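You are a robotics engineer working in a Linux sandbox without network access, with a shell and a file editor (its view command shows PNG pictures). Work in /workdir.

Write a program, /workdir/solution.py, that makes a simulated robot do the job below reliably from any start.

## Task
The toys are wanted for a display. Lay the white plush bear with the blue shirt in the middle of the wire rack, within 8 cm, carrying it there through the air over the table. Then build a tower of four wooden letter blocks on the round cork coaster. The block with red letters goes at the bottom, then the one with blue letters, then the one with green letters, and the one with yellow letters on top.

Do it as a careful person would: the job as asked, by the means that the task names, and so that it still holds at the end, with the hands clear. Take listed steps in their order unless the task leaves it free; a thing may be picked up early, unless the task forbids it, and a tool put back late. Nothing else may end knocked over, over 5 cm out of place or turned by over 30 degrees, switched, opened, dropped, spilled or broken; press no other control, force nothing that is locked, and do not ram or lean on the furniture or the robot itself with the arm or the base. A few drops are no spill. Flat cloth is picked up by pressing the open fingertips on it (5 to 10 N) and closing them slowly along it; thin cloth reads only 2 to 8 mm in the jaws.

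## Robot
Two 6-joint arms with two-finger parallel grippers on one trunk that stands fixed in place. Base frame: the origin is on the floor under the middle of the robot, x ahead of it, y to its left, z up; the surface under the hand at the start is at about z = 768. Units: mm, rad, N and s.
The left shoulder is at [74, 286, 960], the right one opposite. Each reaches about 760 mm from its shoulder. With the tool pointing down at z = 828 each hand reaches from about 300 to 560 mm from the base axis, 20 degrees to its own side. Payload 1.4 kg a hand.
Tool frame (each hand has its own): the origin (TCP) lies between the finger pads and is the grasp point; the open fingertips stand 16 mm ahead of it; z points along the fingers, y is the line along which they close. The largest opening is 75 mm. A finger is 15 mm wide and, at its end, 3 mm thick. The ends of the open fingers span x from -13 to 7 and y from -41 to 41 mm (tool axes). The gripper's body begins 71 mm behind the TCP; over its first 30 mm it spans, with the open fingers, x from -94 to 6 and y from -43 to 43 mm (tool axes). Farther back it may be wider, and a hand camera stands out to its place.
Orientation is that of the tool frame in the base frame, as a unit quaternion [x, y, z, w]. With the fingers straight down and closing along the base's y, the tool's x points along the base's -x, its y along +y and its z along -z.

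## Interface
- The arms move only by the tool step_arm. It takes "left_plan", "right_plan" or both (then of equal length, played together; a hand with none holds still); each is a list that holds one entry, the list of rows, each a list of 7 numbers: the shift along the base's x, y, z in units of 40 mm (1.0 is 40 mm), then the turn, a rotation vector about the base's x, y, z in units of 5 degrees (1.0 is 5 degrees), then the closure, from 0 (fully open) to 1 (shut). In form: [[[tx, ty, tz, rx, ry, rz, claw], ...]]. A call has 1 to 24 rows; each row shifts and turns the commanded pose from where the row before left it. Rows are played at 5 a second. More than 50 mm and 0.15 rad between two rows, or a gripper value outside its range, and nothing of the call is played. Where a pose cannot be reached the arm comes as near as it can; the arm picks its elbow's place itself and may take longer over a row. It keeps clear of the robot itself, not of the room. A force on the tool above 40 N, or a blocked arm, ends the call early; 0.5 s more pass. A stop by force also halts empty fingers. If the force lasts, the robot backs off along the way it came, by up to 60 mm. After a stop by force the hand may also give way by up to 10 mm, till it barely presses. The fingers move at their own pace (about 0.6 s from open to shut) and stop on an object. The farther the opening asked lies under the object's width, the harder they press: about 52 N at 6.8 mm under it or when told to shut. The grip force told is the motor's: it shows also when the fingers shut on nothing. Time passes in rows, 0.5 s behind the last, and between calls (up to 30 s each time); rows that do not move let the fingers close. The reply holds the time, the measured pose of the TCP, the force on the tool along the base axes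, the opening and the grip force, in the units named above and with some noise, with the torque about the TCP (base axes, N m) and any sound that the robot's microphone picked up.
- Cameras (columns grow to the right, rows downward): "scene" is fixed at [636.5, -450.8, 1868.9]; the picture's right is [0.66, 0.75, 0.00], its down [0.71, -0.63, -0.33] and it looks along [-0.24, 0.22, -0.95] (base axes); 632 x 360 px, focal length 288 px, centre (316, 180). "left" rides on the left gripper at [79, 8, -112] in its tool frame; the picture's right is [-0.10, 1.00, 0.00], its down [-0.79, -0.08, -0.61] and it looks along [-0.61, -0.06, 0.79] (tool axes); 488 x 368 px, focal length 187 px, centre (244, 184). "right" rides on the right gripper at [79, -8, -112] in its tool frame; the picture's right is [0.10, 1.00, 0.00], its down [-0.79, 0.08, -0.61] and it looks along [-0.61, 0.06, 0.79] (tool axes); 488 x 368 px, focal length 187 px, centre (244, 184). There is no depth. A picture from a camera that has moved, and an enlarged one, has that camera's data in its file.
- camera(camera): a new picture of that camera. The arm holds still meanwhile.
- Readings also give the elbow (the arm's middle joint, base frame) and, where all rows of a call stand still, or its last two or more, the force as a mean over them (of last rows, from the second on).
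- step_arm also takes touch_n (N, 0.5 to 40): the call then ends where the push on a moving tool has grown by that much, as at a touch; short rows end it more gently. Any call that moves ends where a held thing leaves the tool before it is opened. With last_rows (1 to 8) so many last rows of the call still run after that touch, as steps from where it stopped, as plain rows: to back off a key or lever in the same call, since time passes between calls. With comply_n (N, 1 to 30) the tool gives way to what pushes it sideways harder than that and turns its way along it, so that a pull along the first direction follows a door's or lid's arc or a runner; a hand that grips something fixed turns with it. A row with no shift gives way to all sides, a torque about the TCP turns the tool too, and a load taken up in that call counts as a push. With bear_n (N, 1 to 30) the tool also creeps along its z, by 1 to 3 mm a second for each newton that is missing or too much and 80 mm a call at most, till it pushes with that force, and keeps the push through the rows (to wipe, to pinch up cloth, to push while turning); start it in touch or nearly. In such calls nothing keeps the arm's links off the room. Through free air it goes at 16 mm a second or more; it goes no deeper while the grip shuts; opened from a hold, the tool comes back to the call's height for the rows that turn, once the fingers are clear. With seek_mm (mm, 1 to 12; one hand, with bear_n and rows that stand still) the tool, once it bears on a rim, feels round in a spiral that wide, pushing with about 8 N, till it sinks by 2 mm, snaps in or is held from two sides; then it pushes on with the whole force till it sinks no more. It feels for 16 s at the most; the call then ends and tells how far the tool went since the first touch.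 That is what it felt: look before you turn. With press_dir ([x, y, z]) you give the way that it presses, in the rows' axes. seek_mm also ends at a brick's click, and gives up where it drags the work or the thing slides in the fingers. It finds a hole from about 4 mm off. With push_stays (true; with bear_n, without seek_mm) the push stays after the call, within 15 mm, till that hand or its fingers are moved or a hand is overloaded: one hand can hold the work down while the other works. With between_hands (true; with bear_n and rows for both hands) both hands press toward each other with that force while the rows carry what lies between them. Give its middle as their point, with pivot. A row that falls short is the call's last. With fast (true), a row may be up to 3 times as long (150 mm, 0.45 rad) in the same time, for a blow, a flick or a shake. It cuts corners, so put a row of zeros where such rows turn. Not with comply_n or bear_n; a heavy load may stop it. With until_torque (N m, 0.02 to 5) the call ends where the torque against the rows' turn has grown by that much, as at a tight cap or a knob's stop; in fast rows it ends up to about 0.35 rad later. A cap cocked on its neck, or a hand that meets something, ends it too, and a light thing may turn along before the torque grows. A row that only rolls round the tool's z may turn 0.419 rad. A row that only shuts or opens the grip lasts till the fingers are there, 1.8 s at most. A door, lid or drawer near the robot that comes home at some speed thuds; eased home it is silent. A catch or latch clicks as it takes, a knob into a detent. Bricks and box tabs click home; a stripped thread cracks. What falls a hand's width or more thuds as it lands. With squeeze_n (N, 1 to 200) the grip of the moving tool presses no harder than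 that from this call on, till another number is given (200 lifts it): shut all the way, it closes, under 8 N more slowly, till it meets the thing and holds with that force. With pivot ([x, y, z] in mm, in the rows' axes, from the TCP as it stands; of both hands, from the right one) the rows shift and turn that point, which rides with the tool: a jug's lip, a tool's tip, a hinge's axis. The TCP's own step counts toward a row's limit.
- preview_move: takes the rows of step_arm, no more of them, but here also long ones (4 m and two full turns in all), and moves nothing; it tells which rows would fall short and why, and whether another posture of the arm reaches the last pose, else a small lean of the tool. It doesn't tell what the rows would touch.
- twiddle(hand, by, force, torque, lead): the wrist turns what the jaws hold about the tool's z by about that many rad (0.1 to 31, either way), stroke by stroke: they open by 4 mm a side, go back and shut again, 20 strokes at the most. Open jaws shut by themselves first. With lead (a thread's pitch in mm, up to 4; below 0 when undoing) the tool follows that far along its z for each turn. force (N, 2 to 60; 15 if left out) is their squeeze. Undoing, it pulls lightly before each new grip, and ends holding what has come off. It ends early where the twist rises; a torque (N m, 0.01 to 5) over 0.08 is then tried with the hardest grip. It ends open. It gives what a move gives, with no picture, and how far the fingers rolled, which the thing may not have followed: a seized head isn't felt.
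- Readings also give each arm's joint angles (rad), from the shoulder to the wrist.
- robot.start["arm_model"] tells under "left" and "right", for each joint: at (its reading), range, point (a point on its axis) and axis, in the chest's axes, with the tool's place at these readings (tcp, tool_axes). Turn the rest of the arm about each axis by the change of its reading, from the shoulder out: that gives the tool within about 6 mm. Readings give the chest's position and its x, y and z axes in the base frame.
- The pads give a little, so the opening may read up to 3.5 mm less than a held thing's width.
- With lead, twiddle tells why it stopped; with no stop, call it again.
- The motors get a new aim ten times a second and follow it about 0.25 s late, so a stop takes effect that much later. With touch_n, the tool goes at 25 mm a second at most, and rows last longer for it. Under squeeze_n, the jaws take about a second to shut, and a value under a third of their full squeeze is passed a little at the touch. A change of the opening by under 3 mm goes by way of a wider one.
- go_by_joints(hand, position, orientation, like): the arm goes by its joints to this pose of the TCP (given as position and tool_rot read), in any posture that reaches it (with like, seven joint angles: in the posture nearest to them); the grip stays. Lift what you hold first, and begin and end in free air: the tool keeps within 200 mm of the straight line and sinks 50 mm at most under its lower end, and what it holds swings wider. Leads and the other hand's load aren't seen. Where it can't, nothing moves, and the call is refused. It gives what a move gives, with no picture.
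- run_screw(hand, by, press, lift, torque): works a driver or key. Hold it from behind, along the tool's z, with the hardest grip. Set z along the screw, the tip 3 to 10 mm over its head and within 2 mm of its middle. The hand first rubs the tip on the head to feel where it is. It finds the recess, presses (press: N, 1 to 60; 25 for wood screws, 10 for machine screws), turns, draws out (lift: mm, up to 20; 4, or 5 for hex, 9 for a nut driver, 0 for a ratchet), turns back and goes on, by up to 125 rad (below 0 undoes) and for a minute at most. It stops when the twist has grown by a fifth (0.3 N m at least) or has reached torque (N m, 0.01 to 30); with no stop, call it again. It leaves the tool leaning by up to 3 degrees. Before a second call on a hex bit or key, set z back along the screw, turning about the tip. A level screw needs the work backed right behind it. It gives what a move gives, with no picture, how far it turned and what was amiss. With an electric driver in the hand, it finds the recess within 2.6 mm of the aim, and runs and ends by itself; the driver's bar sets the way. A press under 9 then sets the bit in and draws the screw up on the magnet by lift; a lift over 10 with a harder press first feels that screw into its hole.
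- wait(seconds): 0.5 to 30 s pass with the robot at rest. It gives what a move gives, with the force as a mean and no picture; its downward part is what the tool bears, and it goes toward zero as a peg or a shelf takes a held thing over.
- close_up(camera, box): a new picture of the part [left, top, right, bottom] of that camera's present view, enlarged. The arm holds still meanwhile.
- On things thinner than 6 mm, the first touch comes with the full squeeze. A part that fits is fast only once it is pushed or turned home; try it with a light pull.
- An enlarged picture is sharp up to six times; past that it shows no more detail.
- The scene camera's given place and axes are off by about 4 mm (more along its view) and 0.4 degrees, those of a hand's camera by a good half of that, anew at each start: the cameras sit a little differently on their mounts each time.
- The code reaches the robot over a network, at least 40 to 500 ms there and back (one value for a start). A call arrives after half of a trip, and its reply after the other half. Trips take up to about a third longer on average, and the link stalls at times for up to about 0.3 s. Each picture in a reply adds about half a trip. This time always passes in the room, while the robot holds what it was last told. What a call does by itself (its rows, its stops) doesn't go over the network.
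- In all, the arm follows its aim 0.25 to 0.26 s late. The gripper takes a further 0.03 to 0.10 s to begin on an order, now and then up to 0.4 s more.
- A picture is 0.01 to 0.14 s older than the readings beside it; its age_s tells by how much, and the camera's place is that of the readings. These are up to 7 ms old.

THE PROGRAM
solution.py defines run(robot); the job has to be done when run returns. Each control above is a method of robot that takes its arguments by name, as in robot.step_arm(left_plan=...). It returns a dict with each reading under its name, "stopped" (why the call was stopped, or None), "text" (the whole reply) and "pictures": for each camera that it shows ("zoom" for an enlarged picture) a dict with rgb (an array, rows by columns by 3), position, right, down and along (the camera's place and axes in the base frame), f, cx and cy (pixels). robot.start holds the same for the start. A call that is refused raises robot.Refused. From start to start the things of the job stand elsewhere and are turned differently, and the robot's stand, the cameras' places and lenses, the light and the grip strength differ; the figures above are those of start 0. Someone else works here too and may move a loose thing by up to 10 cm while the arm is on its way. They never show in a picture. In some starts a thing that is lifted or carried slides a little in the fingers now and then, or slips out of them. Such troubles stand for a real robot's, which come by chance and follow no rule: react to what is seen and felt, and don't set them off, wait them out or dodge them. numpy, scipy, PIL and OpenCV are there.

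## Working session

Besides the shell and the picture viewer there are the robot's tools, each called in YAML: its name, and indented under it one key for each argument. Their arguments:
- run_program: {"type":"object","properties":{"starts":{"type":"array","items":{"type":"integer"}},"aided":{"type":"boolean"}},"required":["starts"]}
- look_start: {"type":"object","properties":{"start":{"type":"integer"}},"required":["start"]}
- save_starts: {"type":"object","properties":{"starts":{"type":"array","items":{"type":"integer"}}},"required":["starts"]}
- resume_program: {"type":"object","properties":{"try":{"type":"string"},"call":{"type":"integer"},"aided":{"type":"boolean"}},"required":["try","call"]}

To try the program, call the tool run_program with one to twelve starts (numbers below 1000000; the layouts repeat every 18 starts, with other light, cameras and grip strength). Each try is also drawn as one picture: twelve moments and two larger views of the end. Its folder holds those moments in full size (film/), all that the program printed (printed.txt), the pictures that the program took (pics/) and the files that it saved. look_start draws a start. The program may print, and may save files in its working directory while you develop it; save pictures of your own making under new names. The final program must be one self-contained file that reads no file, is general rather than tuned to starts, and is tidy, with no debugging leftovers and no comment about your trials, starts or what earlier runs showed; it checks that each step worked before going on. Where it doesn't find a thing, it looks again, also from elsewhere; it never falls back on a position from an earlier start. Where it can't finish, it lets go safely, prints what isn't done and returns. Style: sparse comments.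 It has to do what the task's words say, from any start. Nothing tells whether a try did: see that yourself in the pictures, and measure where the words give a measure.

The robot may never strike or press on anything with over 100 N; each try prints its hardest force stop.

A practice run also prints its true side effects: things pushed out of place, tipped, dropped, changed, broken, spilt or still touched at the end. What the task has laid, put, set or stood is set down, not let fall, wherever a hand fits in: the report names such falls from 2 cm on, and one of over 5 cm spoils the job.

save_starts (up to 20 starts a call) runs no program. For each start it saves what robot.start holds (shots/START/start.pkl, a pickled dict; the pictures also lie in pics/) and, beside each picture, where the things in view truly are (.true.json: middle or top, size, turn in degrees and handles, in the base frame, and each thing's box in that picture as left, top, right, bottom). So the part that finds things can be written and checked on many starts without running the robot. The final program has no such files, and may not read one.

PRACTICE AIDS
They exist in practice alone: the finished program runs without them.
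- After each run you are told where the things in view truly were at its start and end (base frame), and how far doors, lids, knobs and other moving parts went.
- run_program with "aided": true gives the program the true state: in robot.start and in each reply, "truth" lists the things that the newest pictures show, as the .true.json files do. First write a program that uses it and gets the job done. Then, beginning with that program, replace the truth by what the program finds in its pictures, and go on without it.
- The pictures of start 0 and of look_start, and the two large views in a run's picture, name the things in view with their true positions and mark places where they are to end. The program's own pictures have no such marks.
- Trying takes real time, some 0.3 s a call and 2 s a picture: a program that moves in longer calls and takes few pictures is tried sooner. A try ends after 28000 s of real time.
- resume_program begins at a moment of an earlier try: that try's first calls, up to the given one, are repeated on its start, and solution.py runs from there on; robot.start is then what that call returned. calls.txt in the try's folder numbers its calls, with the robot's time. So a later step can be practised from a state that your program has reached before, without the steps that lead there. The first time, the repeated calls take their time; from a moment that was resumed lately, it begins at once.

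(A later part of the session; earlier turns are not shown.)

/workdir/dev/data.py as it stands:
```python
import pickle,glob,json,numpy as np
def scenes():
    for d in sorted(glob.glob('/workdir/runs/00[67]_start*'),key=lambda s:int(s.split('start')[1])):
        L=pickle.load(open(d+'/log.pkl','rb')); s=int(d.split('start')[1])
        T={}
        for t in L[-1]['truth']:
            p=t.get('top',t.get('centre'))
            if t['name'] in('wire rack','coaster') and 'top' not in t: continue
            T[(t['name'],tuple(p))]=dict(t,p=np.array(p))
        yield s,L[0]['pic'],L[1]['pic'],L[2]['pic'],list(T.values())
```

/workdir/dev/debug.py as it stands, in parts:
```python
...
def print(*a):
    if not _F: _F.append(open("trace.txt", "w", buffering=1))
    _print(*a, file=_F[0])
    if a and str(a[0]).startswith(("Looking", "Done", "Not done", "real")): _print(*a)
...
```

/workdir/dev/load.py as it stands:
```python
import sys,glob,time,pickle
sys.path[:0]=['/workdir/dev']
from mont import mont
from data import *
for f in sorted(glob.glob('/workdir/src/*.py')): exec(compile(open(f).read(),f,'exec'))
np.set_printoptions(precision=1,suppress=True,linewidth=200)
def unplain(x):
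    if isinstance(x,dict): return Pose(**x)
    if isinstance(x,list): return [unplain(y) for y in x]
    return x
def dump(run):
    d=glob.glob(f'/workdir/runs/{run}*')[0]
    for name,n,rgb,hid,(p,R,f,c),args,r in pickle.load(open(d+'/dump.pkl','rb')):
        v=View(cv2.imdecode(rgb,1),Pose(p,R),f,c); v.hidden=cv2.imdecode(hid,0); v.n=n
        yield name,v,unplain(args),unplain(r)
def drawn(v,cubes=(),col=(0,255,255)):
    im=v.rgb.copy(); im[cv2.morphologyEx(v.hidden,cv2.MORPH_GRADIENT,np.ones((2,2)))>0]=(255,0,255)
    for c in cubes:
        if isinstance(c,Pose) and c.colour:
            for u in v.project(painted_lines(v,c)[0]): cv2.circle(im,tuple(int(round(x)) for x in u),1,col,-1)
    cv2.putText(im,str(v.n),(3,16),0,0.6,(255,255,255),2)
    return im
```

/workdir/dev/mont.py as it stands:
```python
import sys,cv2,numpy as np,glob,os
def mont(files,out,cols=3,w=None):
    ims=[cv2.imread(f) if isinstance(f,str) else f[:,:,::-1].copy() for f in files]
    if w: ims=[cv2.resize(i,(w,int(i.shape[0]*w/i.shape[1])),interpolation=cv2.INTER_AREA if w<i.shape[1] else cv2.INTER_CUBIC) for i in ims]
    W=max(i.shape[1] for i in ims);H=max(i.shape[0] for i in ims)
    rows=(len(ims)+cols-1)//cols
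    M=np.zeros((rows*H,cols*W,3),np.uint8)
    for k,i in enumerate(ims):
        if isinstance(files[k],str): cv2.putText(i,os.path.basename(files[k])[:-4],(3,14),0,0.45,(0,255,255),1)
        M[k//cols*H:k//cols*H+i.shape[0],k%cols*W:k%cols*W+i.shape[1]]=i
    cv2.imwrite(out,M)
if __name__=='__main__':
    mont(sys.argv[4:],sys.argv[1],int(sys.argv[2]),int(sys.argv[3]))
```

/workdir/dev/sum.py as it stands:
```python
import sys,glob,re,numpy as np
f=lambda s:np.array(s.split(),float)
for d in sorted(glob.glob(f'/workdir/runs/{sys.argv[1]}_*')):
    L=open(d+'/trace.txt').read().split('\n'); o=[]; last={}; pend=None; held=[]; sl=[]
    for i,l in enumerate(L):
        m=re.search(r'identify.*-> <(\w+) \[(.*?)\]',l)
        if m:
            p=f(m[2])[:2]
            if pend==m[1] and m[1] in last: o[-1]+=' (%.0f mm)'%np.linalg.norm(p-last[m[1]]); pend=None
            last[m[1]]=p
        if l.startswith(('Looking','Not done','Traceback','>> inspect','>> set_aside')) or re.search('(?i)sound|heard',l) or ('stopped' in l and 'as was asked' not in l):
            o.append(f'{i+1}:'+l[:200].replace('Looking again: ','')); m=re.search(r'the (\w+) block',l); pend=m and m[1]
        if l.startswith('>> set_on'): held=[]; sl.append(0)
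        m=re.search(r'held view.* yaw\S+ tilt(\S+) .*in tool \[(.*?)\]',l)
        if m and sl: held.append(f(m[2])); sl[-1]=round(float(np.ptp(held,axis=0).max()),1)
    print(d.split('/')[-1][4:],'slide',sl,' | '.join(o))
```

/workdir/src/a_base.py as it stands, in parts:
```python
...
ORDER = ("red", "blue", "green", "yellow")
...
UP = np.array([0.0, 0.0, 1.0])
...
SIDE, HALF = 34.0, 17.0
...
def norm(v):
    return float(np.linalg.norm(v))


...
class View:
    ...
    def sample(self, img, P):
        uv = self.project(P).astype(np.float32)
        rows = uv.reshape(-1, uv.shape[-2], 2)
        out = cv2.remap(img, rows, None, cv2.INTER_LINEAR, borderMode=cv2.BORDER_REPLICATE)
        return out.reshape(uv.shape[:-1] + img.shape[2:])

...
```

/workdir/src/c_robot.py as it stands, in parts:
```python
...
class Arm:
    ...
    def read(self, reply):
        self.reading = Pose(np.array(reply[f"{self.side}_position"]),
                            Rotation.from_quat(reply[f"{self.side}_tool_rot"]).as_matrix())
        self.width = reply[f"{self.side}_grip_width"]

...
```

run_program:
  starts: [113,114,115,116,117,118,119,120,121,122,123,124]

```text
start 113: the program ran to its end; ended at 483 s after 297 calls; force stops 0; side effects: none; picture: runs/018_start113/film.png
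truly, at the start (base frame, mm): plush toy middle [287.0, -203.0, 797.0]; wire rack top [407.0, -500.0, 778.0], turned -40.0 degrees; letter block middle [208.0, 109.0, 785.0], turned 27.0 degrees; coaster top [243.0, -34.0, 774.0], turned -146.0 degrees; letter block middle [361.0, -63.0, 785.0], turned 1.0 degrees; letter block middle [341.0, 204.0, 785.0], turned 123.0 degrees; letter block middle [389.0, 27.0, 785.0], turned 140.0 degrees; coaster middle [243.0, -34.0, 771.0], turned -146.0 degrees; wire rack middle [407.0, -500.0, 823.0], turned -42.0 degrees; network plug A middle [711.0, -57.0, 774.0], turned 110.0 degrees
truly, at the end (base frame, mm): plush toy middle [406.0, -493.0, 807.0]; letter block middle [244.0, -33.0, 791.0], turned 29.0 degrees; coaster top [243.0, -34.0, 774.0], turned -146.0 degrees; letter block middle [243.0, -33.0, 825.0], turned -60.0 degrees; letter block middle [244.0, -32.0, 859.0], turned 119.0 degrees; letter block middle [245.0, -32.0, 893.0], turned 119.0 degrees; wire rack middle [407.0, -500.0, 823.0], turned -42.0 degrees
Looking again: the right arm fell short.
Done: the bear lies in the rack and the tower stands on the coaster.
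real 942 s, cpu 166 s, 184 pictures

start 114: the program ran to its end; ended at 414 s after 245 calls; force stops 0; side effects: none; picture: runs/018_start114/film.png
truly, at the start (base frame, mm): plush toy middle [337.0, -203.0, 797.0]; wire rack top [451.0, -509.0, 778.0], turned 60.0 degrees; letter block middle [290.0, 107.0, 785.0], turned -36.0 degrees; coaster top [287.0, -37.0, 774.0], turned 65.0 degrees; letter block middle [463.0, -111.0, 785.0], turned 142.0 degrees; letter block middle [333.0, 175.0, 785.0], turned 151.0 degrees; letter block middle [445.0, -18.0, 785.0], turned 62.0 degrees; coaster middle [287.0, -37.0, 771.0], turned 65.0 degrees; wire rack middle [451.0, -509.0, 823.0], turned 59.0 degrees
truly, at the end (base frame, mm): plush toy middle [445.0, -485.0, 803.0]; letter block middle [290.0, -39.0, 791.0], turned -56.0 degrees; coaster top [287.0, -37.0, 774.0], turned 65.0 degrees; letter block middle [290.0, -38.0, 825.0], turned -146.0 degrees; letter block middle [292.0, -37.0, 859.0], turned 124.0 degrees; letter block middle [293.0, -36.0, 893.0], turned 34.0 degrees; wire rack middle [451.0, -509.0, 823.0], turned 59.0 degrees
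Looking again: the red block has moved.
Done: the bear lies in the rack and the tower stands on the coaster.
real 775 s, cpu 125 s, 149 pictures

start 115: the program ran to its end; ended at 366 s after 234 calls; force stops 0; side effects: none; picture: runs/018_start115/film.png
truly, at the start (base frame, mm): plush toy middle [387.0, -203.0, 797.0]; wire rack top [441.0, -510.0, 778.0], turned -142.0 degrees; letter block middle [334.0, 159.0, 785.0], turned 166.0 degrees; coaster top [367.0, -47.0, 774.0], turned -71.0 degrees; letter block middle [515.0, -134.0, 785.0], turned 40.0 degrees; letter block middle [462.0, 102.0, 785.0], turned 120.0 degrees; letter block middle [489.0, 23.0, 785.0], turned 173.0 degrees; coaster middle [367.0, -47.0, 771.0], turned -71.0 degrees; wire rack middle [441.0, -510.0, 823.0], turned -143.0 degrees
truly, at the end (base frame, mm): plush toy middle [439.0, -490.0, 803.0]; letter block middle [368.0, -51.0, 791.0], turned 130.0 degrees; coaster top [367.0, -47.0, 774.0], turned -71.0 degrees; letter block middle [368.0, -49.0, 825.0], turned 39.0 degrees; letter block middle [368.0, -49.0, 859.0], turned 130.0 degrees; letter block middle [369.0, -50.0, 893.0], turned 130.0 degrees; wire rack middle [441.0, -510.0, 823.0], turned -143.0 degrees
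truly, parts that move: latch of network plug A turns from 0 (shut) to 4 (open) degrees: -0 at the start, -0 to -0 on the way, -0 at the end
Looking again: the green block has moved.
Done: the bear lies in the rack and the tower stands on the coaster.
real 777 s, cpu 120 s, 145 pictures

start 116: the program ran to its end; ended at 313 s after 213 calls; force stops 0; side effects: none; picture: runs/018_start116/film.png
truly, at the start (base frame, mm): plush toy middle [337.0, -203.0, 797.0]; wire rack top [418.0, -591.0, 778.0], turned 178.0 degrees; letter block middle [270.0, 115.0, 785.0], turned 7.0 degrees; coaster top [280.0, -41.0, 774.0], turned 114.0 degrees; letter block middle [482.0, -52.0, 785.0], turned 50.0 degrees; letter block middle [334.0, 104.0, 785.0], turned -177.0 degrees; letter block middle [475.0, 21.0, 785.0], turned 117.0 degrees; coaster middle [280.0, -41.0, 771.0], turned 114.0 degrees; wire rack middle [418.0, -591.0, 823.0], turned 176.0 degrees
truly, at the end (base frame, mm): plush toy middle [421.0, -576.0, 805.0]; letter block middle [282.0, -44.0, 791.0], turned -59.0 degrees; coaster top [280.0, -41.0, 774.0], turned 114.0 degrees; letter block middle [283.0, -43.0, 825.0], turned 31.0 degrees; letter block middle [283.0, -44.0, 859.0], turned 121.0 degrees; letter block middle [283.0, -46.0, 893.0], turned 121.0 degrees; wire rack middle [418.0, -591.0, 823.0], turned 176.0 degrees
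truly, parts that move: latch of network plug A turns from 0 (shut) to 4 (open) degrees: -0 at the start, -0 to -0 on the way, -0 at the end
Done: the bear lies in the rack and the tower stands on the coaster.
real 710 s, cpu 109 s, 129 pictures

start 117: the program ran to its end; ended at 367 s after 222 calls; force stops 0; side effects: none; picture: runs/018_start117/film.png
truly, at the start (base frame, mm): plush toy middle [337.0, -253.0, 797.0]; wire rack top [398.0, -540.0, 778.0], turned 80.0 degrees; letter block middle [373.0, 196.0, 785.0], turned -17.0 degrees; coaster top [314.0, -16.0, 774.0], turned 103.0 degrees; letter block middle [424.0, -142.0, 785.0], turned 39.0 degrees; letter block middle [434.0, 116.0, 785.0], turned 35.0 degrees; letter block middle [454.0, 38.0, 785.0], turned 81.0 degrees; coaster middle [314.0, -16.0, 771.0], turned 103.0 degrees
truly, at the end (base frame, mm): plush toy middle [394.0, -536.0, 808.0]; wire rack top [398.0, -540.0, 778.0], turned 80.0 degrees; letter block middle [315.0, -20.0, 791.0], turned -52.0 degrees; coaster top [315.0, -17.0, 774.0], turned 104.0 degrees; letter block middle [316.0, -19.0, 825.0], turned 38.0 degrees; letter block middle [316.0, -20.0, 859.0], turned 38.0 degrees; letter block middle [316.0, -21.0, 893.0], turned 38.0 degrees; wire rack middle [398.0, -540.0, 823.0], turned 79.0 degrees
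Done: the bear lies in the rack and the tower stands on the coaster.
real 729 s, cpu 101 s, 137 pictures

start 118: the program ran to its end; ended at 353 s after 202 calls; force stops 0; side effects: none; picture: runs/018_start118/film.png
truly, at the start (base frame, mm): plush toy middle [287.0, -253.0, 797.0]; wire rack top [456.0, -557.0, 778.0], turned 113.0 degrees; letter block middle [292.0, 75.0, 785.0], turned 90.0 degrees; coaster top [249.0, -84.0, 774.0], turned -37.0 degrees; letter block middle [422.0, -188.0, 785.0], turned -25.0 degrees; letter block middle [348.0, 82.0, 785.0], turned -2.0 degrees; letter block middle [406.0, -11.0, 785.0], turned 81.0 degrees; coaster middle [249.0, -84.0, 771.0], turned -37.0 degrees; wire rack middle [456.0, -557.0, 823.0], turned 111.0 degrees; network plug A middle [711.0, -107.0, 774.0], turned 110.0 degrees
truly, at the end (base frame, mm): plush toy middle [469.0, -541.0, 805.0]; wire rack top [456.0, -557.0, 778.0], turned 113.0 degrees; letter block middle [250.0, -83.0, 791.0], turned 114.0 degrees; coaster top [249.0, -84.0, 774.0], turned -37.0 degrees; letter block middle [251.0, -83.0, 825.0], turned 25.0 degrees; letter block middle [252.0, -84.0, 859.0], turned -65.0 degrees; letter block middle [252.0, -83.0, 893.0], turned 25.0 degrees; wire rack middle [456.0, -557.0, 823.0], turned 111.0 degrees
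Done: the bear lies in the rack and the tower stands on the coaster.
real 709 s, cpu 101 s, 122 pictures

start 119: the program ran to its end; ended at 328 s after 192 calls; force stops 0; side effects: none; picture: runs/018_start119/film.png
truly, at the start (base frame, mm): plush toy middle [337.0, -253.0, 797.0]; wire rack top [373.0, -536.0, 778.0], turned 174.0 degrees; letter block middle [366.0, 129.0, 785.0], turned 99.0 degrees; coaster top [324.0, -110.0, 774.0], turned 8.0 degrees; letter block middle [448.0, -188.0, 785.0], turned 95.0 degrees; letter block middle [419.0, 49.0, 785.0], turned -127.0 degrees; letter block middle [494.0, 2.0, 785.0], turned 78.0 degrees; coaster middle [324.0, -110.0, 771.0], turned 8.0 degrees; wire rack middle [373.0, -536.0, 823.0], turned 173.0 degrees
truly, at the end (base frame, mm): plush toy middle [375.0, -516.0, 805.0]; letter block middle [326.0, -112.0, 791.0], turned 122.0 degrees; coaster top [324.0, -110.0, 774.0], turned 8.0 degrees; letter block middle [327.0, -112.0, 825.0], turned 122.0 degrees; letter block middle [326.0, -113.0, 859.0], turned -148.0 degrees; letter block middle [326.0, -114.0, 893.0], turned 31.0 degrees; wire rack middle [373.0, -536.0, 823.0], turned 173.0 degrees
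truly, parts that move: latch of network plug A turns from 0 (shut) to 4 (open) degrees: -0 at the start, -0 to -0 on the way, -0 at the end
Done: the bear lies in the rack and the tower stands on the coaster.
real 656 s, cpu 104 s, 110 pictures

start 120: the program ran to its end; ended at 321 s after 201 calls; force stops 0; side effects: none; picture: runs/018_start120/film.png
truly, at the start (base frame, mm): plush toy middle [337.0, -303.0, 797.0]; wire rack top [398.0, -647.0, 778.0], turned -17.0 degrees; letter block middle [296.0, 132.0, 785.0], turned -58.0 degrees; coaster top [305.0, -155.0, 774.0], turned 78.0 degrees; letter block middle [422.0, -134.0, 785.0], turned -146.0 degrees; letter block middle [422.0, 0.0, 785.0], turned -37.0 degrees; letter block middle [347.0, -52.0, 785.0], turned 80.0 degrees; coaster middle [305.0, -155.0, 771.0], turned 78.0 degrees; wire rack middle [398.0, -647.0, 823.0], turned -18.0 degrees
truly, at the end (base frame, mm): plush toy middle [400.0, -636.0, 806.0]; letter block middle [305.0, -155.0, 791.0], turned -62.0 degrees; coaster top [305.0, -155.0, 774.0], turned 78.0 degrees; letter block middle [305.0, -155.0, 825.0], turned -153.0 degrees; letter block middle [306.0, -156.0, 859.0], turned -63.0 degrees; letter block middle [308.0, -155.0, 893.0], turned 117.0 degrees; wire rack middle [398.0, -647.0, 823.0], turned -18.0 degrees
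Done: the bear lies in the rack and the tower stands on the coaster.
real 699 s, cpu 114 s, 122 pictures

start 121: the program ran to its end; ended at 318 s after 217 calls; force stops 0; side effects: none; picture: runs/018_start121/film.png
truly, at the start (base frame, mm): plush toy middle [287.0, -303.0, 797.0]; wire rack top [312.0, -651.0, 778.0], turned 88.0 degrees; letter block middle [249.0, 54.0, 785.0], turned 94.0 degrees; coaster top [277.0, -125.0, 774.0], turned -78.0 degrees; letter block middle [389.0, -263.0, 785.0], turned -67.0 degrees; letter block middle [436.0, -32.0, 785.0], turned 33.0 degrees; letter block middle [371.0, -120.0, 785.0], turned -178.0 degrees; coaster middle [277.0, -125.0, 771.0], turned -78.0 degrees; wire rack middle [312.0, -651.0, 823.0], turned 87.0 degrees
truly, at the end (base frame, mm): plush toy middle [302.0, -640.0, 806.0]; wire rack top [312.0, -651.0, 778.0], turned 88.0 degrees; letter block middle [278.0, -124.0, 791.0], turned 117.0 degrees; coaster top [277.0, -125.0, 774.0], turned -77.0 degrees; letter block middle [278.0, -122.0, 825.0], turned -63.0 degrees; letter block middle [278.0, -121.0, 859.0], turned 27.0 degrees; letter block middle [279.0, -121.0, 893.0], turned -153.0 degrees; wire rack middle [312.0, -651.0, 823.0], turned 87.0 degrees
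Looking again: the blue block has moved.
Done: the bear lies in the rack and the tower stands on the coaster.
real 688 s, cpu 115 s, 124 pictures

start 122: the program ran to its end; ended at 365 s after 223 calls; force stops 0; side effects: none; picture: runs/018_start122/film.png
truly, at the start (base frame, mm): plush toy middle [287.0, -203.0, 797.0]; wire rack top [357.0, -556.0, 778.0], turned -29.0 degrees; letter block middle [263.0, 142.0, 785.0], turned -135.0 degrees; coaster top [260.0, 29.0, 774.0], turned -179.0 degrees; letter block middle [318.0, -98.0, 785.0], turned 84.0 degrees; letter block middle [366.0, 209.0, 785.0], turned -128.0 degrees; letter block middle [433.0, 72.0, 785.0], turned 67.0 degrees; coaster middle [260.0, 29.0, 771.0], turned -179.0 degrees
truly, at the end (base frame, mm): plush toy middle [350.0, -551.0, 807.0]; letter block middle [262.0, 29.0, 791.0], turned -122.0 degrees; coaster top [260.0, 29.0, 774.0], turned -179.0 degrees; letter block middle [262.0, 29.0, 825.0], turned 148.0 degrees; letter block middle [263.0, 29.0, 859.0], turned -122.0 degrees; letter block middle [263.0, 30.0, 893.0], turned 58.0 degrees; wire rack middle [357.0, -556.0, 823.0], turned -31.0 degrees
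Done: the bear lies in the rack and the tower stands on the coaster.
real 768 s, cpu 107 s, 137 pictures

start 123: the program ran to its end; ended at 343 s after 231 calls; force stops 0; side effects: none; picture: runs/018_start123/film.png
truly, at the start (base frame, mm): plush toy middle [337.0, -203.0, 797.0]; wire rack top [439.0, -546.0, 778.0], turned -49.0 degrees; letter block middle [306.0, 236.0, 785.0], turned -46.0 degrees; coaster top [342.0, -19.0, 774.0], turned -151.0 degrees; letter block middle [467.0, -39.0, 785.0], turned -128.0 degrees; letter block middle [404.0, 222.0, 785.0], turned 122.0 degrees; letter block middle [394.0, 104.0, 785.0], turned 55.0 degrees; coaster middle [342.0, -19.0, 771.0], turned -151.0 degrees
truly, at the end (base frame, mm): plush toy middle [445.0, -527.0, 804.0]; wire rack top [439.0, -546.0, 778.0], turned -49.0 degrees; letter block middle [345.0, -22.0, 791.0], turned -48.0 degrees; coaster top [342.0, -19.0, 774.0], turned -151.0 degrees; letter block middle [346.0, -21.0, 825.0], turned -138.0 degrees; letter block middle [347.0, -21.0, 859.0], turned 132.0 degrees; letter block middle [351.0, -19.0, 893.0], turned 42.0 degrees; wire rack middle [439.0, -546.0, 823.0], turned -50.0 degrees
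truly, parts that move: latch of network plug A turns from 0 (shut) to 4 (open) degrees: -0 at the start, -0 to -0 on the way, -0 at the end
Looking again: the red block has moved.
Done: the bear lies in the rack and the tower stands on the coaster.
real 777 s, cpu 129 s, 143 pictures

start 124: the program ran to its end; ended at 354 s after 228 calls; force stops 0; side effects: none; picture: runs/018_start124/film.png
truly, at the start (base frame, mm): plush toy middle [337.0, -203.0, 797.0]; wire rack top [450.0, -536.0, 778.0], turned 47.0 degrees; letter block middle [393.0, 44.0, 785.0], turned 32.0 degrees; coaster top [276.0, -63.0, 774.0], turned 94.0 degrees; letter block middle [447.0, -111.0, 785.0], turned -90.0 degrees; letter block middle [467.0, 200.0, 785.0], turned -174.0 degrees; letter block middle [463.0, 6.0, 785.0], turned -49.0 degrees; coaster middle [276.0, -63.0, 771.0], turned 94.0 degrees; wire rack middle [450.0, -536.0, 823.0], turned 46.0 degrees
truly, at the end (base frame, mm): plush toy middle [464.0, -538.0, 805.0]; wire rack top [450.0, -536.0, 778.0], turned 47.0 degrees; letter block middle [277.0, -65.0, 791.0], turned 32.0 degrees; coaster top [276.0, -64.0, 774.0], turned 94.0 degrees; letter block middle [279.0, -64.0, 825.0], turned -58.0 degrees; letter block middle [280.0, -63.0, 859.0], turned 122.0 degrees; letter block middle [283.0, -63.0, 893.0], turned -58.0 degrees; wire rack middle [450.0, -536.0, 823.0], turned 46.0 degrees
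truly, parts that move: latch of network plug A turns from 0 (shut) to 4 (open) degrees: -0 at the start, -0 to -0 on the way, -0 at the end
Looking again: the red block has moved.
Done: the bear lies in the rack and the tower stands on the coaster.
real 777 s, cpu 130 s, 138 pictures
```

```bash
cd /workdir; python3 dev/sum.py 018 | cut -c1-300; n=$(grep -n "fell short" runs/018_start113/trace.txt | head -1 | cut -d: -f1); sed -n "$((n-16)),$((n+22))p" runs/018_start113/trace.txt | cut -c1-330
```

```text
start113 slide [0.2, 0.1, 0.1, 0.2] 99:the right arm fell short. | 167:>> inspect < [363.8 -63.8 785. ] yaw0 tilt0.0 s0.41> ['blue']
start114 slide [0.1, 0.1, 0.2, 0.5] 65:the red block has moved. (76 mm)
start115 slide [0.1, 0.2, 0.1, 0.1] 177:the green block has moved. (87 mm)
start116 slide [0.4, 0.1, 0.2, 0.2] 
start117 slide [0.2, 0.3, 0.2, 0.3] 
start118 slide [0.1, 0.1, 0.2, 0.1] 
start119 slide [0.2, 0.1, 0.1, 0.3] 
start120 slide [0.3, 0.2, 0.1, 0.5] 
start121 slide [0.3, 0.1, 0.2, 0.1] 147:the blue block has moved. (89 mm)
start122 slide [0.1, 0.1, 0.1, 0.5] 
start123 slide [2.7, 0.1, 0.2, 0.1] 58:the red block has moved. (79 mm)
start124 slide [0.2, 0.2, 0.2, 2.2] 64:the red block has moved. (54 mm)
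   identify view70 < [392.5  26.2 785. ] yaw50 tilt0.0 s0.39> ('red', 'blue', 'green', 'yellow') -> <yellow [385.3  25.1 819.7] yaw49 tilt0.5 s1.00>
   identify view71 < [ 453.8 -562.5  785. ] yaw15 tilt0.0 s0.32> ('red', 'blue', 'green', 'yellow') -> None
   identify view72 < [ 477.5 -535.   785. ] yaw60 tilt0.0 s0.26> ('red', 'blue', 'green', 'yellow') -> None
>> stack
   << plan <red [211.4 111.7 785. ] yaw26 tilt0.0 s1.00> [(np.float64(0.0), <red [211.4 111.7 785. ] yaw26 tilt0.0 s1.00>), (np.float64(1.959434878635765e-15), <red [211.4 111.7 785. ] yaw116 tilt0.0 s1.00>), (np.float64(3.91886975727153e-15), <red [211.4 111.7 785. ] yaw-154 tilt0.0 s1.00>), (np.float64(5.878304635907295e-15), 
>> take_block right <red [211.4 111.7 785. ] yaw26 tilt0.0 s1.00> Stance(27.1 < [211.4 111.7 791. ] yaw-154 tilt6.9 s0.00> w62)
   #104 move t=195.6 right rows 2 at [83.0, -525.0, 998.5] w 61.9 F [0.1, -1.0, 0.3] 
   #105 move t=201.3 right rows 24 at [351.0, -10.9, 910.9] w 61.9 F [-5.4, -6.6, -1.5] 
   #106 move t=203.2 right rows 6 at [222.1, 107.0, 901.4] w 61.9 F [-3.0, -4.7, -0.7] 
   seek_standing view73 <red [211.4 111.7 785. ] yaw26 tilt0.0 s1.00> 50 -> <red [184.3 145.  794.4] yaw24 tilt5.2 s0.77>
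   true_up d [ 27.1 -33.4  -9.4] [-5.1 -0.6  2.3] s0.77 shift [ 15.1 -18.6  -6.5] twist [ 4.6  1.7 -2.9] tool < [237.9  88.5 894.8] yaw-151 tilt7.1 s0.00>
   #108 move t=206.2 right rows 8 at [199.5, 131.8, 842.4] w 61.9 F [2.0, 1.0, 1.7] 
   seek_standing view74 <red [211.4 111.7 785. ] yaw26 tilt0.0 s1.00> 20 -> None
   #110 move t=207.4 right rows 1 at [196.2, 130.2, 837.6] w 61.9 F [-0.2, -0.6, 0.9] 
   seek_standing view75 <red [211.4 111.7 785. ] yaw26 tilt0.0 s1.00> 20 -> None
   #112 move t=209.1 right rows 4 at [196.0, 130.5, 822.8] w 61.9 F [1.3, 0.8, 1.7]  right hand out of reach, approached as far as the arm can: row 3 (row 3: the arm would meet the robot's body; short by 10.0 mm and 0.0 rad)
Looking again: the right arm fell short.
>> survey
   #113 move t=214.8 right rows 24 at [405.1, -320.9, 935.2] w 61.9 F [4.5, 0.2, 2.6] 
   #114 move t=218.7 right rows 16 at [51.7, -504.9, 1000.9] w 61.9 F [1.2, -1.6, 1.3] 
   find_rack view-1 (130, -900, 730, 400) -> < [ 402. -502.  778.] yaw138 tilt0.0 s0.22>
   find_bear view-1 (130, -900, 730, 400) -> < [ 408. -504.  798.] yaw-36 tilt0.0 s1.61>
   find_coaster view-1 (130, -900, 730, 400) -> < [248. -34. 774.] yaw0 tilt0.0 s0.70>
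   identify view88 < [250.  55. 785.] yaw20 tilt0.0 s0.51> ('red', 'blue', 'green', 'yellow') -> <red [248.4  54.  804.5] yaw24 tilt0.3 s1.00>
   identify view89 < [346.2 206.2 785. ] yaw35 tilt0.0 s0.48> ('red', 'blue', 'green', 'yellow') -> <green [344.  203.3 800. ] yaw32 tilt0.6 s0.75>
   identify view90 < [363.8 -63.8 785. ] yaw0 tilt0.0 s0.47> ('red', 'blue', 'green', 'yellow') -> None
   identify view91 < [392.5  26.2 785. ] yaw50 tilt0.0 s0.39> ('red', 'blue', 'green', 'yellow') -> <yellow [385.8  25.1 818.7] yaw49 tilt0.8 s1.00>
   identify view92 < [ 453.8 -562.5  785. ] yaw15 tilt0.0 s0.33> ('red', 'blue', 'green', 'yellow') -> None
   identify view93 < [ 477.5 -535.   785. ] yaw60 tilt0.0 s0.27> ('red', 'blue', 'green', 'yellow') -> None
>> stack
   << plan <red [250.2  55.6 785. ] yaw24 tilt0.0 s1.00> [(np.float64(0.0), <red [250.2  55.6 785. ] yaw24 tilt0.0 s1.00>), (np.float64(1.959434878635765e-15), <red [250.2  55.6 785. ] yaw114 tilt0.0 s1.00>), (np.float64(3.91886975727153e-15), <red [250.2  55.6 785. ] yaw-156 tilt0.0 s1.00>), (np.float64(5.878304635907295e-15), 
>> take_block right <red [250.2  55.6 785. ] yaw24 tilt0.0 s1.00> Stance(14.8 < [250.2  55.6 791. ] yaw-156 tilt0.0 s0.00> w52)
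   #133 move t=257.3 right rows 2 at [51.9, -503.8, 1000.5] w 51.8 F [0.4, -2.3, 2.2] 
   #134 move t=263.0 right rows 24 at [325.4, -19.5, 907.3] w 51.8 F [-3.9, -4.2, 0.2] 
   #135 move t=265.0 right rows 6 at [233.6, 75.4, 877.6] w 51.8 F [0.5, 0.9, 2.1] 
   seek_standing view94 <red [250.2  55.6 785. ] yaw24 tilt0.0 s1.00> 50 -> <red [251.4  56.3 784.2] yaw24 tilt0.7 s0.88>
   true_up d [-1.1 -0.7  0.8] [-0.2  0.7 -0.5] s0.88 shift [ 15.  -19.   -5.7] twist [ 4.5  2.4 -2.3] tool < [248.9  56.3 871.6] yaw-156 tilt0.7 s0.00>
   #137 move t=267.4 right rows 4 at [234.1, 74.9, 838.9] w 51.8 F [-0.7, -1.4, 2.3] 
   seek_standing view95 <red [250.2  55.6 785. ] yaw24 tilt0.0 s1.00> 20 -> <red [250.2  56.  784.3] yaw24 tilt0.2 s1.00>
```

View /workdir/runs/018_start113/film.png

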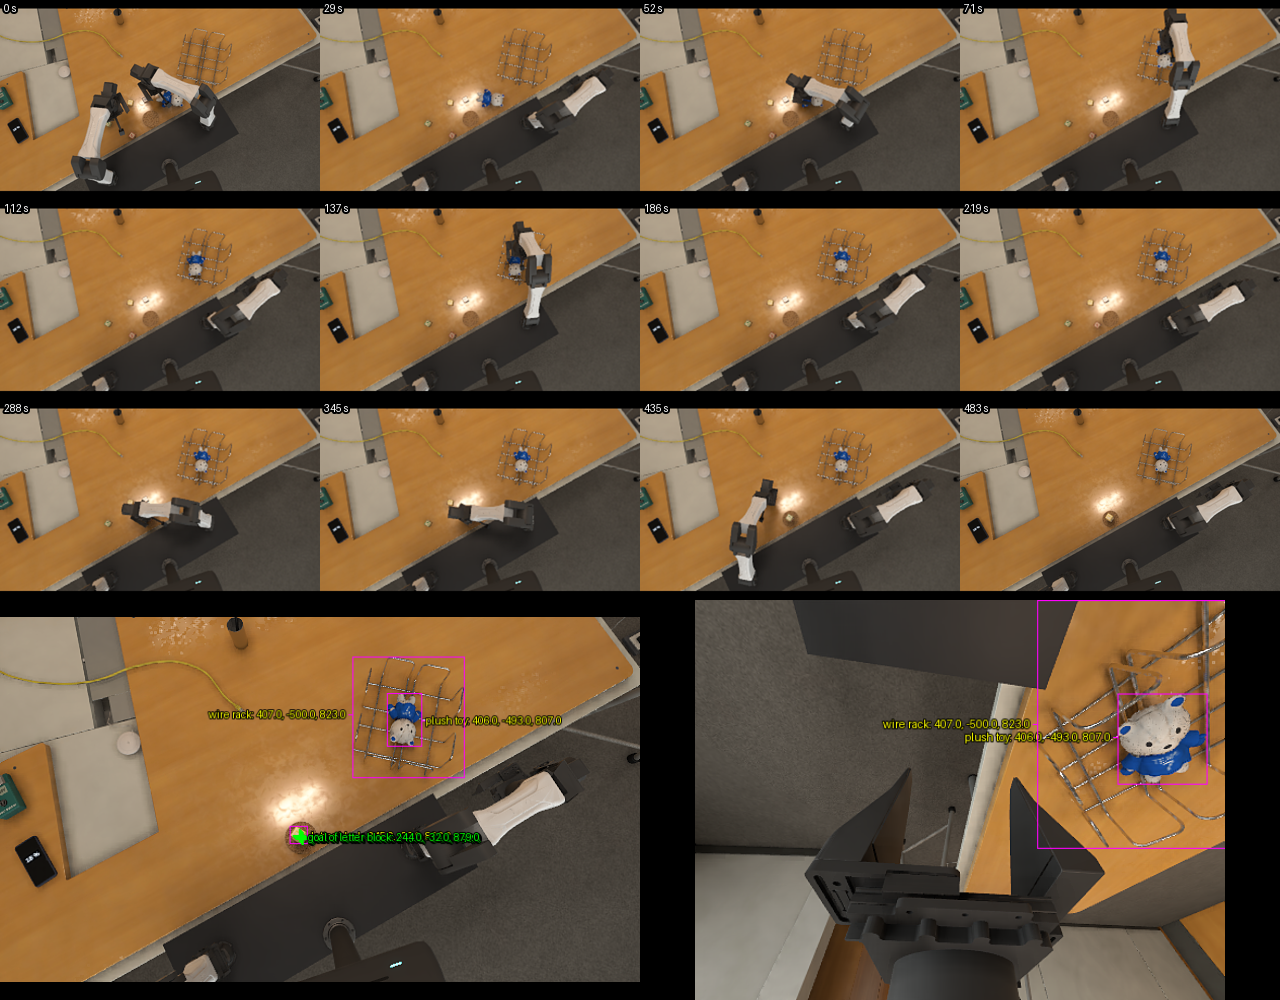

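```bash
cd /workdir; sed -n "1,80p" runs/018_start113/trace.txt | grep -v identify | cut -c1-220; grep -c ">> lay_bear" runs/018_*/trace.txt runs/014_*/trace.txt | tr '\n' ' ' | sed 's/runs\///g; s/\/trace.txt//g'
```

```text
>> survey
   #1 move t=5.5 left rows 24 at [70.3, 522.5, 999.7] w 74.8 F [0.5, 2.7, 1.3] 
   #2 move t=11.0 right rows 23 at [72.1, -522.7, 1000.9] w 74.8 F [0.1, -3.7, 2.0] 
   find_rack view-1 (130, -900, 730, 400) -> < [ 402. -502.  778.] yaw138 tilt0.0 s0.33>
   find_bear view-1 (130, -900, 730, 400) -> < [ 288. -204.  798.] yaw48 tilt0.0 s1.62>
   find_coaster view-1 (130, -900, 730, 400) -> < [248. -34. 774.] yaw0 tilt0.0 s0.73>
>> lay_bear
   << plan < [ 288. -204.  798.] yaw48 tilt0.0 s1.62> [(0, < [ 288. -204.  798.] yaw48 tilt0.0 s1.62>)] [48] -> (right, Stance(8.9 < [ 284.7 -207.7  798. ] yaw-132 tilt5.7 s0.00> w75))
>> take_bear right < [-5.  0.  0.] yaw180 tilt5.7 s0.00>
   #21 move t=40.1 right rows 2 at [71.2, -521.6, 1000.3] w 74.8 F [1.4, -2.3, 0.5] 
   #22 move t=45.8 right rows 24 at [296.2, -245.7, 939.3] w 74.8 F [3.4, 0.7, 2.4] 
   #23 move t=47.3 right rows 4 at [285.6, -207.8, 930.9] w 74.8 F [2.6, -1.2, 1.8] 
   find_bear view19 (np.float64(158.0), np.float64(-334.0), np.float64(418.0), np.float64(-74.0)) np.float64(768.0) -> < [ 294. -182.  798.] yaw48 tilt0.0 s1.55>
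   true_up d [ -6. -22.   0.] [0. 0. 0.] s1.55 shift [ -6. -22.   0.] twist [0. 0. 0.] tool < [ 280.9 -229.6  930.5] yaw-133 tilt6.0 s0.00>
   #25 move t=52.1 right rows 7 at [290.1, -184.5, 873.9] w 74.8 F [0.2, -0.8, 1.3] 
   find_bear view20 (np.float64(158.0), np.float64(-334.0), np.float64(418.0), np.float64(-74.0)) np.float64(768.0) -> < [ 282. -206.  798.] yaw48 tilt0.0 s1.48>
   #27 move t=55.9 right rows 4 at [288.9, -185.6, 843.5] w 74.8 F [0.0, 0.4, 1.7] 
   find_bear view21 (np.float64(158.0), np.float64(-334.0), np.float64(418.0), np.float64(-74.0)) np.float64(768.0) -> < [ 280. -210.  798.] yaw48 tilt0.0 s1.31>
   #29 move t=59.7 right rows 5 at [290.0, -185.8, 798.8] w 74.8 F [-0.1, 0.0, 2.1] 
   shows_head view22 < [ 288. -204.  798.] yaw48 tilt0.0 s1.62> -> True
   #31 move t=63.0 right rows 4 at [286.3, -189.3, 799.3] w 10.3 F [-1.5, -1.1, 6.7] 
   #32 move t=64.7 right rows 5 at [285.6, -189.4, 835.8] w 10.2 F [1.0, -0.1, -2.1] 
   shows_head view23 < [ 282.9 -207.7  835.7] yaw48 tilt1.6 s0.00> -> True
   #34 move t=70.5 right rows 22 at [403.1, -476.3, 961.6] w 10.4 F [-5.1, 2.0, -2.1] 
   rack_moved view-1 (np.float64(142.0), np.float64(-762.0), np.float64(662.0), np.float64(-242.0)) < [ 402. -502.  778.] yaw138 tilt0.0 s0.33> -> False
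   #37 move t=73.7 right rows 7 at [405.9, -477.6, 875.9] w 10.4 F [3.4, -2.0, 1.7] 
   rack_moved view-1 (np.float64(142.0), np.float64(-762.0), np.float64(662.0), np.float64(-242.0)) < [ 402. -502.  778.] yaw138 tilt0.0 s0.33> -> False
>> lower right < [ 397.7 -499.5  811. ] yaw149 tilt5.7 s0.00>
   #40 move t=77.6 right rows 11 at [403.2, -478.8, 824.9] w 10.4 F [-1.9, 1.8, 1.9] 
   #41 move t=79.9 right rows 8 at [405.6, -477.4, 813.5] w 10.4 F [-0.3, -0.1, 4.1] 
   #42 move t=81.4 right rows 2 at [405.1, -477.5, 810.7] w 75.1 F [-0.1, -0.8, 2.0] 
   #43 move t=84.7 right rows 13 at [399.4, -474.4, 856.9] w 75.1 F [-0.8, 0.2, -1.6] 
>> survey
   #44 move t=89.5 right rows 20 at [77.6, -500.4, 1000.6] w 75.1 F [1.6, -2.8, 1.8] 
   find_rack view-1 (130, -900, 730, 400) -> < [ 402. -502.  778.] yaw138 tilt0.0 s0.24>
   find_bear view-1 (130, -900, 730, 400) -> < [ 408. -454.  798.] yaw-30 tilt0.0 s1.55>
   find_coaster view-1 (130, -900, 730, 400) -> < [248. -34. 774.] yaw0 tilt0.0 s0.73>
>> lay_bear
   << plan < [ 405.6 -450.4  808. ] yaw-30 tilt0.0 s1.55> [(0, < [ 405.6 -450.4  808. ] yaw-30 tilt0.0 s1.55>)] [48] -> (right, Stance(15.0 < [ 401.3 -447.9  808. ] yaw150 tilt5.7 s0.00> w62))
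>> take_bear right < [-5.  0.  0.] yaw180 tilt5.7 s0.00>
   #63 move t=123.5 right rows 2 at [77.3, -499.4, 999.9] w 75.1 F [0.2, -2.4, 0.5] 
   #64 move t=128.0 right rows 18 at [408.4, -424.9, 942.4] w 75.1 F [-3.6, 1.2, -0.6] 
   find_bear view46 (np.float64(275.6274905643816), np.float64(-580.3591679101203), np.float64(535.6274905643816), np.float64(-320.3591679101203)) np.float64(778.0) -> < [ 411.6 -476.4  808. ] yaw-36 tilt0.0 s1.47>
   true_up d [-6. 26.  0.] [0. 0. 0.] s1.47 shift [-12.   4.   0.] twist [-0.  0. -0.] tool < [ 396.1 -420.6  942.4] yaw150 tilt6.3 s0.00>
   #66 move t=132.9 right rows 7 at [413.6, -452.3, 883.6] w 75.1 F [-4.4, 3.1, -0.3] 
   find_bear view47 (np.float64(275.6274905643816), np.float64(-580.3591679101203), np.float64(535.6274905643816), np.float64(-320.3591679101203)) np.float64(778.0) -> < [ 399.6 -454.4  808. ] yaw-36 tilt0.0 s1.38>
   #68 move t=136.4 right rows 3 at [415.1, -453.4, 853.6] w 75.1 F [1.6, -0.2, 1.9] 
   find_bear view48 (np.float64(275.6274905643816), np.float64(-580.3591679101203), np.float64(535.6274905643816), np.float64(-320.3591679101203)) np.float64(778.0) -> < [ 397.6 -454.4  808. ] yaw-36 tilt0.0 s1.24>
   #70 move t=140.2 right rows 5 at [413.8, -453.2, 809.9] w 75.1 F [0.3, 0.3, 3.1] 
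   shows_head view49 < [ 405.6 -450.4  808. ] yaw-30 tilt0.0 s1.55> -> True
   #72 move t=143.3 right rows 4 at [413.8, -454.1, 809.4] w 7.5 F [0.6, 0.2, 4.2] 
   #73 move t=145.1 right rows 5 at [408.9, -451.1, 839.8] w 7.5 F [-4.5, 1.5, -1.7] 
   shows_head view50 < [ 401.2 -449.6  839.6] yaw-30 tilt1.9 s0.00> -> True
   #75 move t=148.6 right rows 11 at [410.4, -502.7, 962.1] w 7.5 F [-4.9, 3.5, -1.5] 
   rack_moved view-1 (np.float64(142.0), np.float64(-762.0), np.float64(662.0), np.float64(-242.0)) < [ 402. -502.  778.] yaw138 tilt0.0 s0.24> -> False
   #78 move t=151.6 right rows 7 at [411.0, -504.9, 875.7] w 7.5 F [-3.1, 2.2, 0.2] 
   rack_moved view-1 (np.float64(142.0), np.float64(-762.0), np.float64(662.0), np.float64(-242.0)) < [ 402. -502.  778.] yaw138 tilt0.0 s0.24> -> False
>> lower right < [ 397.7 -499.5  811. ] yaw149 tilt5.7 s0.00>
   #81 move t=155.5 right rows 11 at [410.3, -504.0, 827.5] w 7.5 F [0.9, 0.0, 2.2] 
   #82 move t=158.2 right rows 10 at [410.1, -503.5, 816.6] w 7.5 F [0.3, 0.4, 6.1] 
   #83 move t=159.7 right rows 2 at [409.2, -503.3, 810.1] w 74.9 F [0.8, -0.7, 3.4] 
   #84 move t=163.0 right rows 13 at [405.4, -500.3, 853.3] w 74.9 F [-0.2, 0.5, -2.6] 
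>> survey
   #85 move t=168.0 right rows 21 at [83.3, -526.0, 999.0] w 74.9 F [0.8, -2.6, 0.7] 
   find_rack view-1 (130, -900, 730, 400) -> < [ 402. -502.  778.] yaw138 tilt0.0 s0.22>
   find_bear view-1 (130, -900, 730, 400) -> < [ 408. -504.  798.] yaw-36 tilt0.0 s1.60>
   find_coaster view-1 (130, -900, 730, 400) -> < [248. -34. 774.] yaw0 tilt0.0 s0.73>
018_start113:2 018_start114:1 018_start115:1 018_start116:1 018_start117:1 018_start118:1 018_start119:1 018_start120:1 018_start121:1 018_start122:1 018_start123:1 018_start124:1 014_start54:1 014_start55:4 014_start56:1 014_start57:1 014_start58:1 014_start61:1 014_start64:5 014_start65:1 014_start66:3 014_start70:1 014_start71:1 014_start77:1 
```

```bash
cd /workdir; cat > dev/t19.py <<'E'
exec(open('dev/load.py').read())
rows={c:[] for c in ORDER}
for run in ['018_start%d'%s for s in (114,115,116,117,118,119)]:
    got=set()
    for name,v,a,r in dump(run):
        if name=='seek_standing' and r and a[1]==20 and r.colour not in got:
            got.add(r.colour); faces=[]
            for i in range(3):
                for s in (1,-1):
                    n=s*r.R[:,i]; ray=v.eye.p-r.p-HALF*n
                    if n@ray>0.2*norm(ray):
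                        up=UP if abs(n[2])<0.5 else r.R[:,0]; up=up-n*(n@up); up/=norm(up); rt=np.cross(up,n)
                        t=np.linspace(-17,17,90); P=r.p+HALF*n+t[None,:,None]*rt-t[:,None,None]*up
                        faces.append((-n[2],v.sample(v.rgb,P)))
            faces=[f for _,f in sorted(faces,key=lambda x:x[0])][:2]
            rows[r.colour].append(np.hstack(faces+[np.zeros((90,10,3),np.uint8)]) if len(faces)==2 else np.zeros((90,190,3),np.uint8))
im=np.vstack([np.hstack(rows[c]) for c in ORDER]); cv2.imwrite('tmp/m.png',im[...,::-1])
st=pickle.load(open('shots/0/start.pkl','rb')); print(np.round(st['arm_model']['right']['range'],2))
E
python3 dev/t19.py
```

```text
[[-2.6  3. ]
 [-1.5  2.1]
 [ 0.   0. ]
 [ 0.   3. ]
 [-1.5  1.5]
 [ 0.   3.1]
 [-2.1  2.1]]
```

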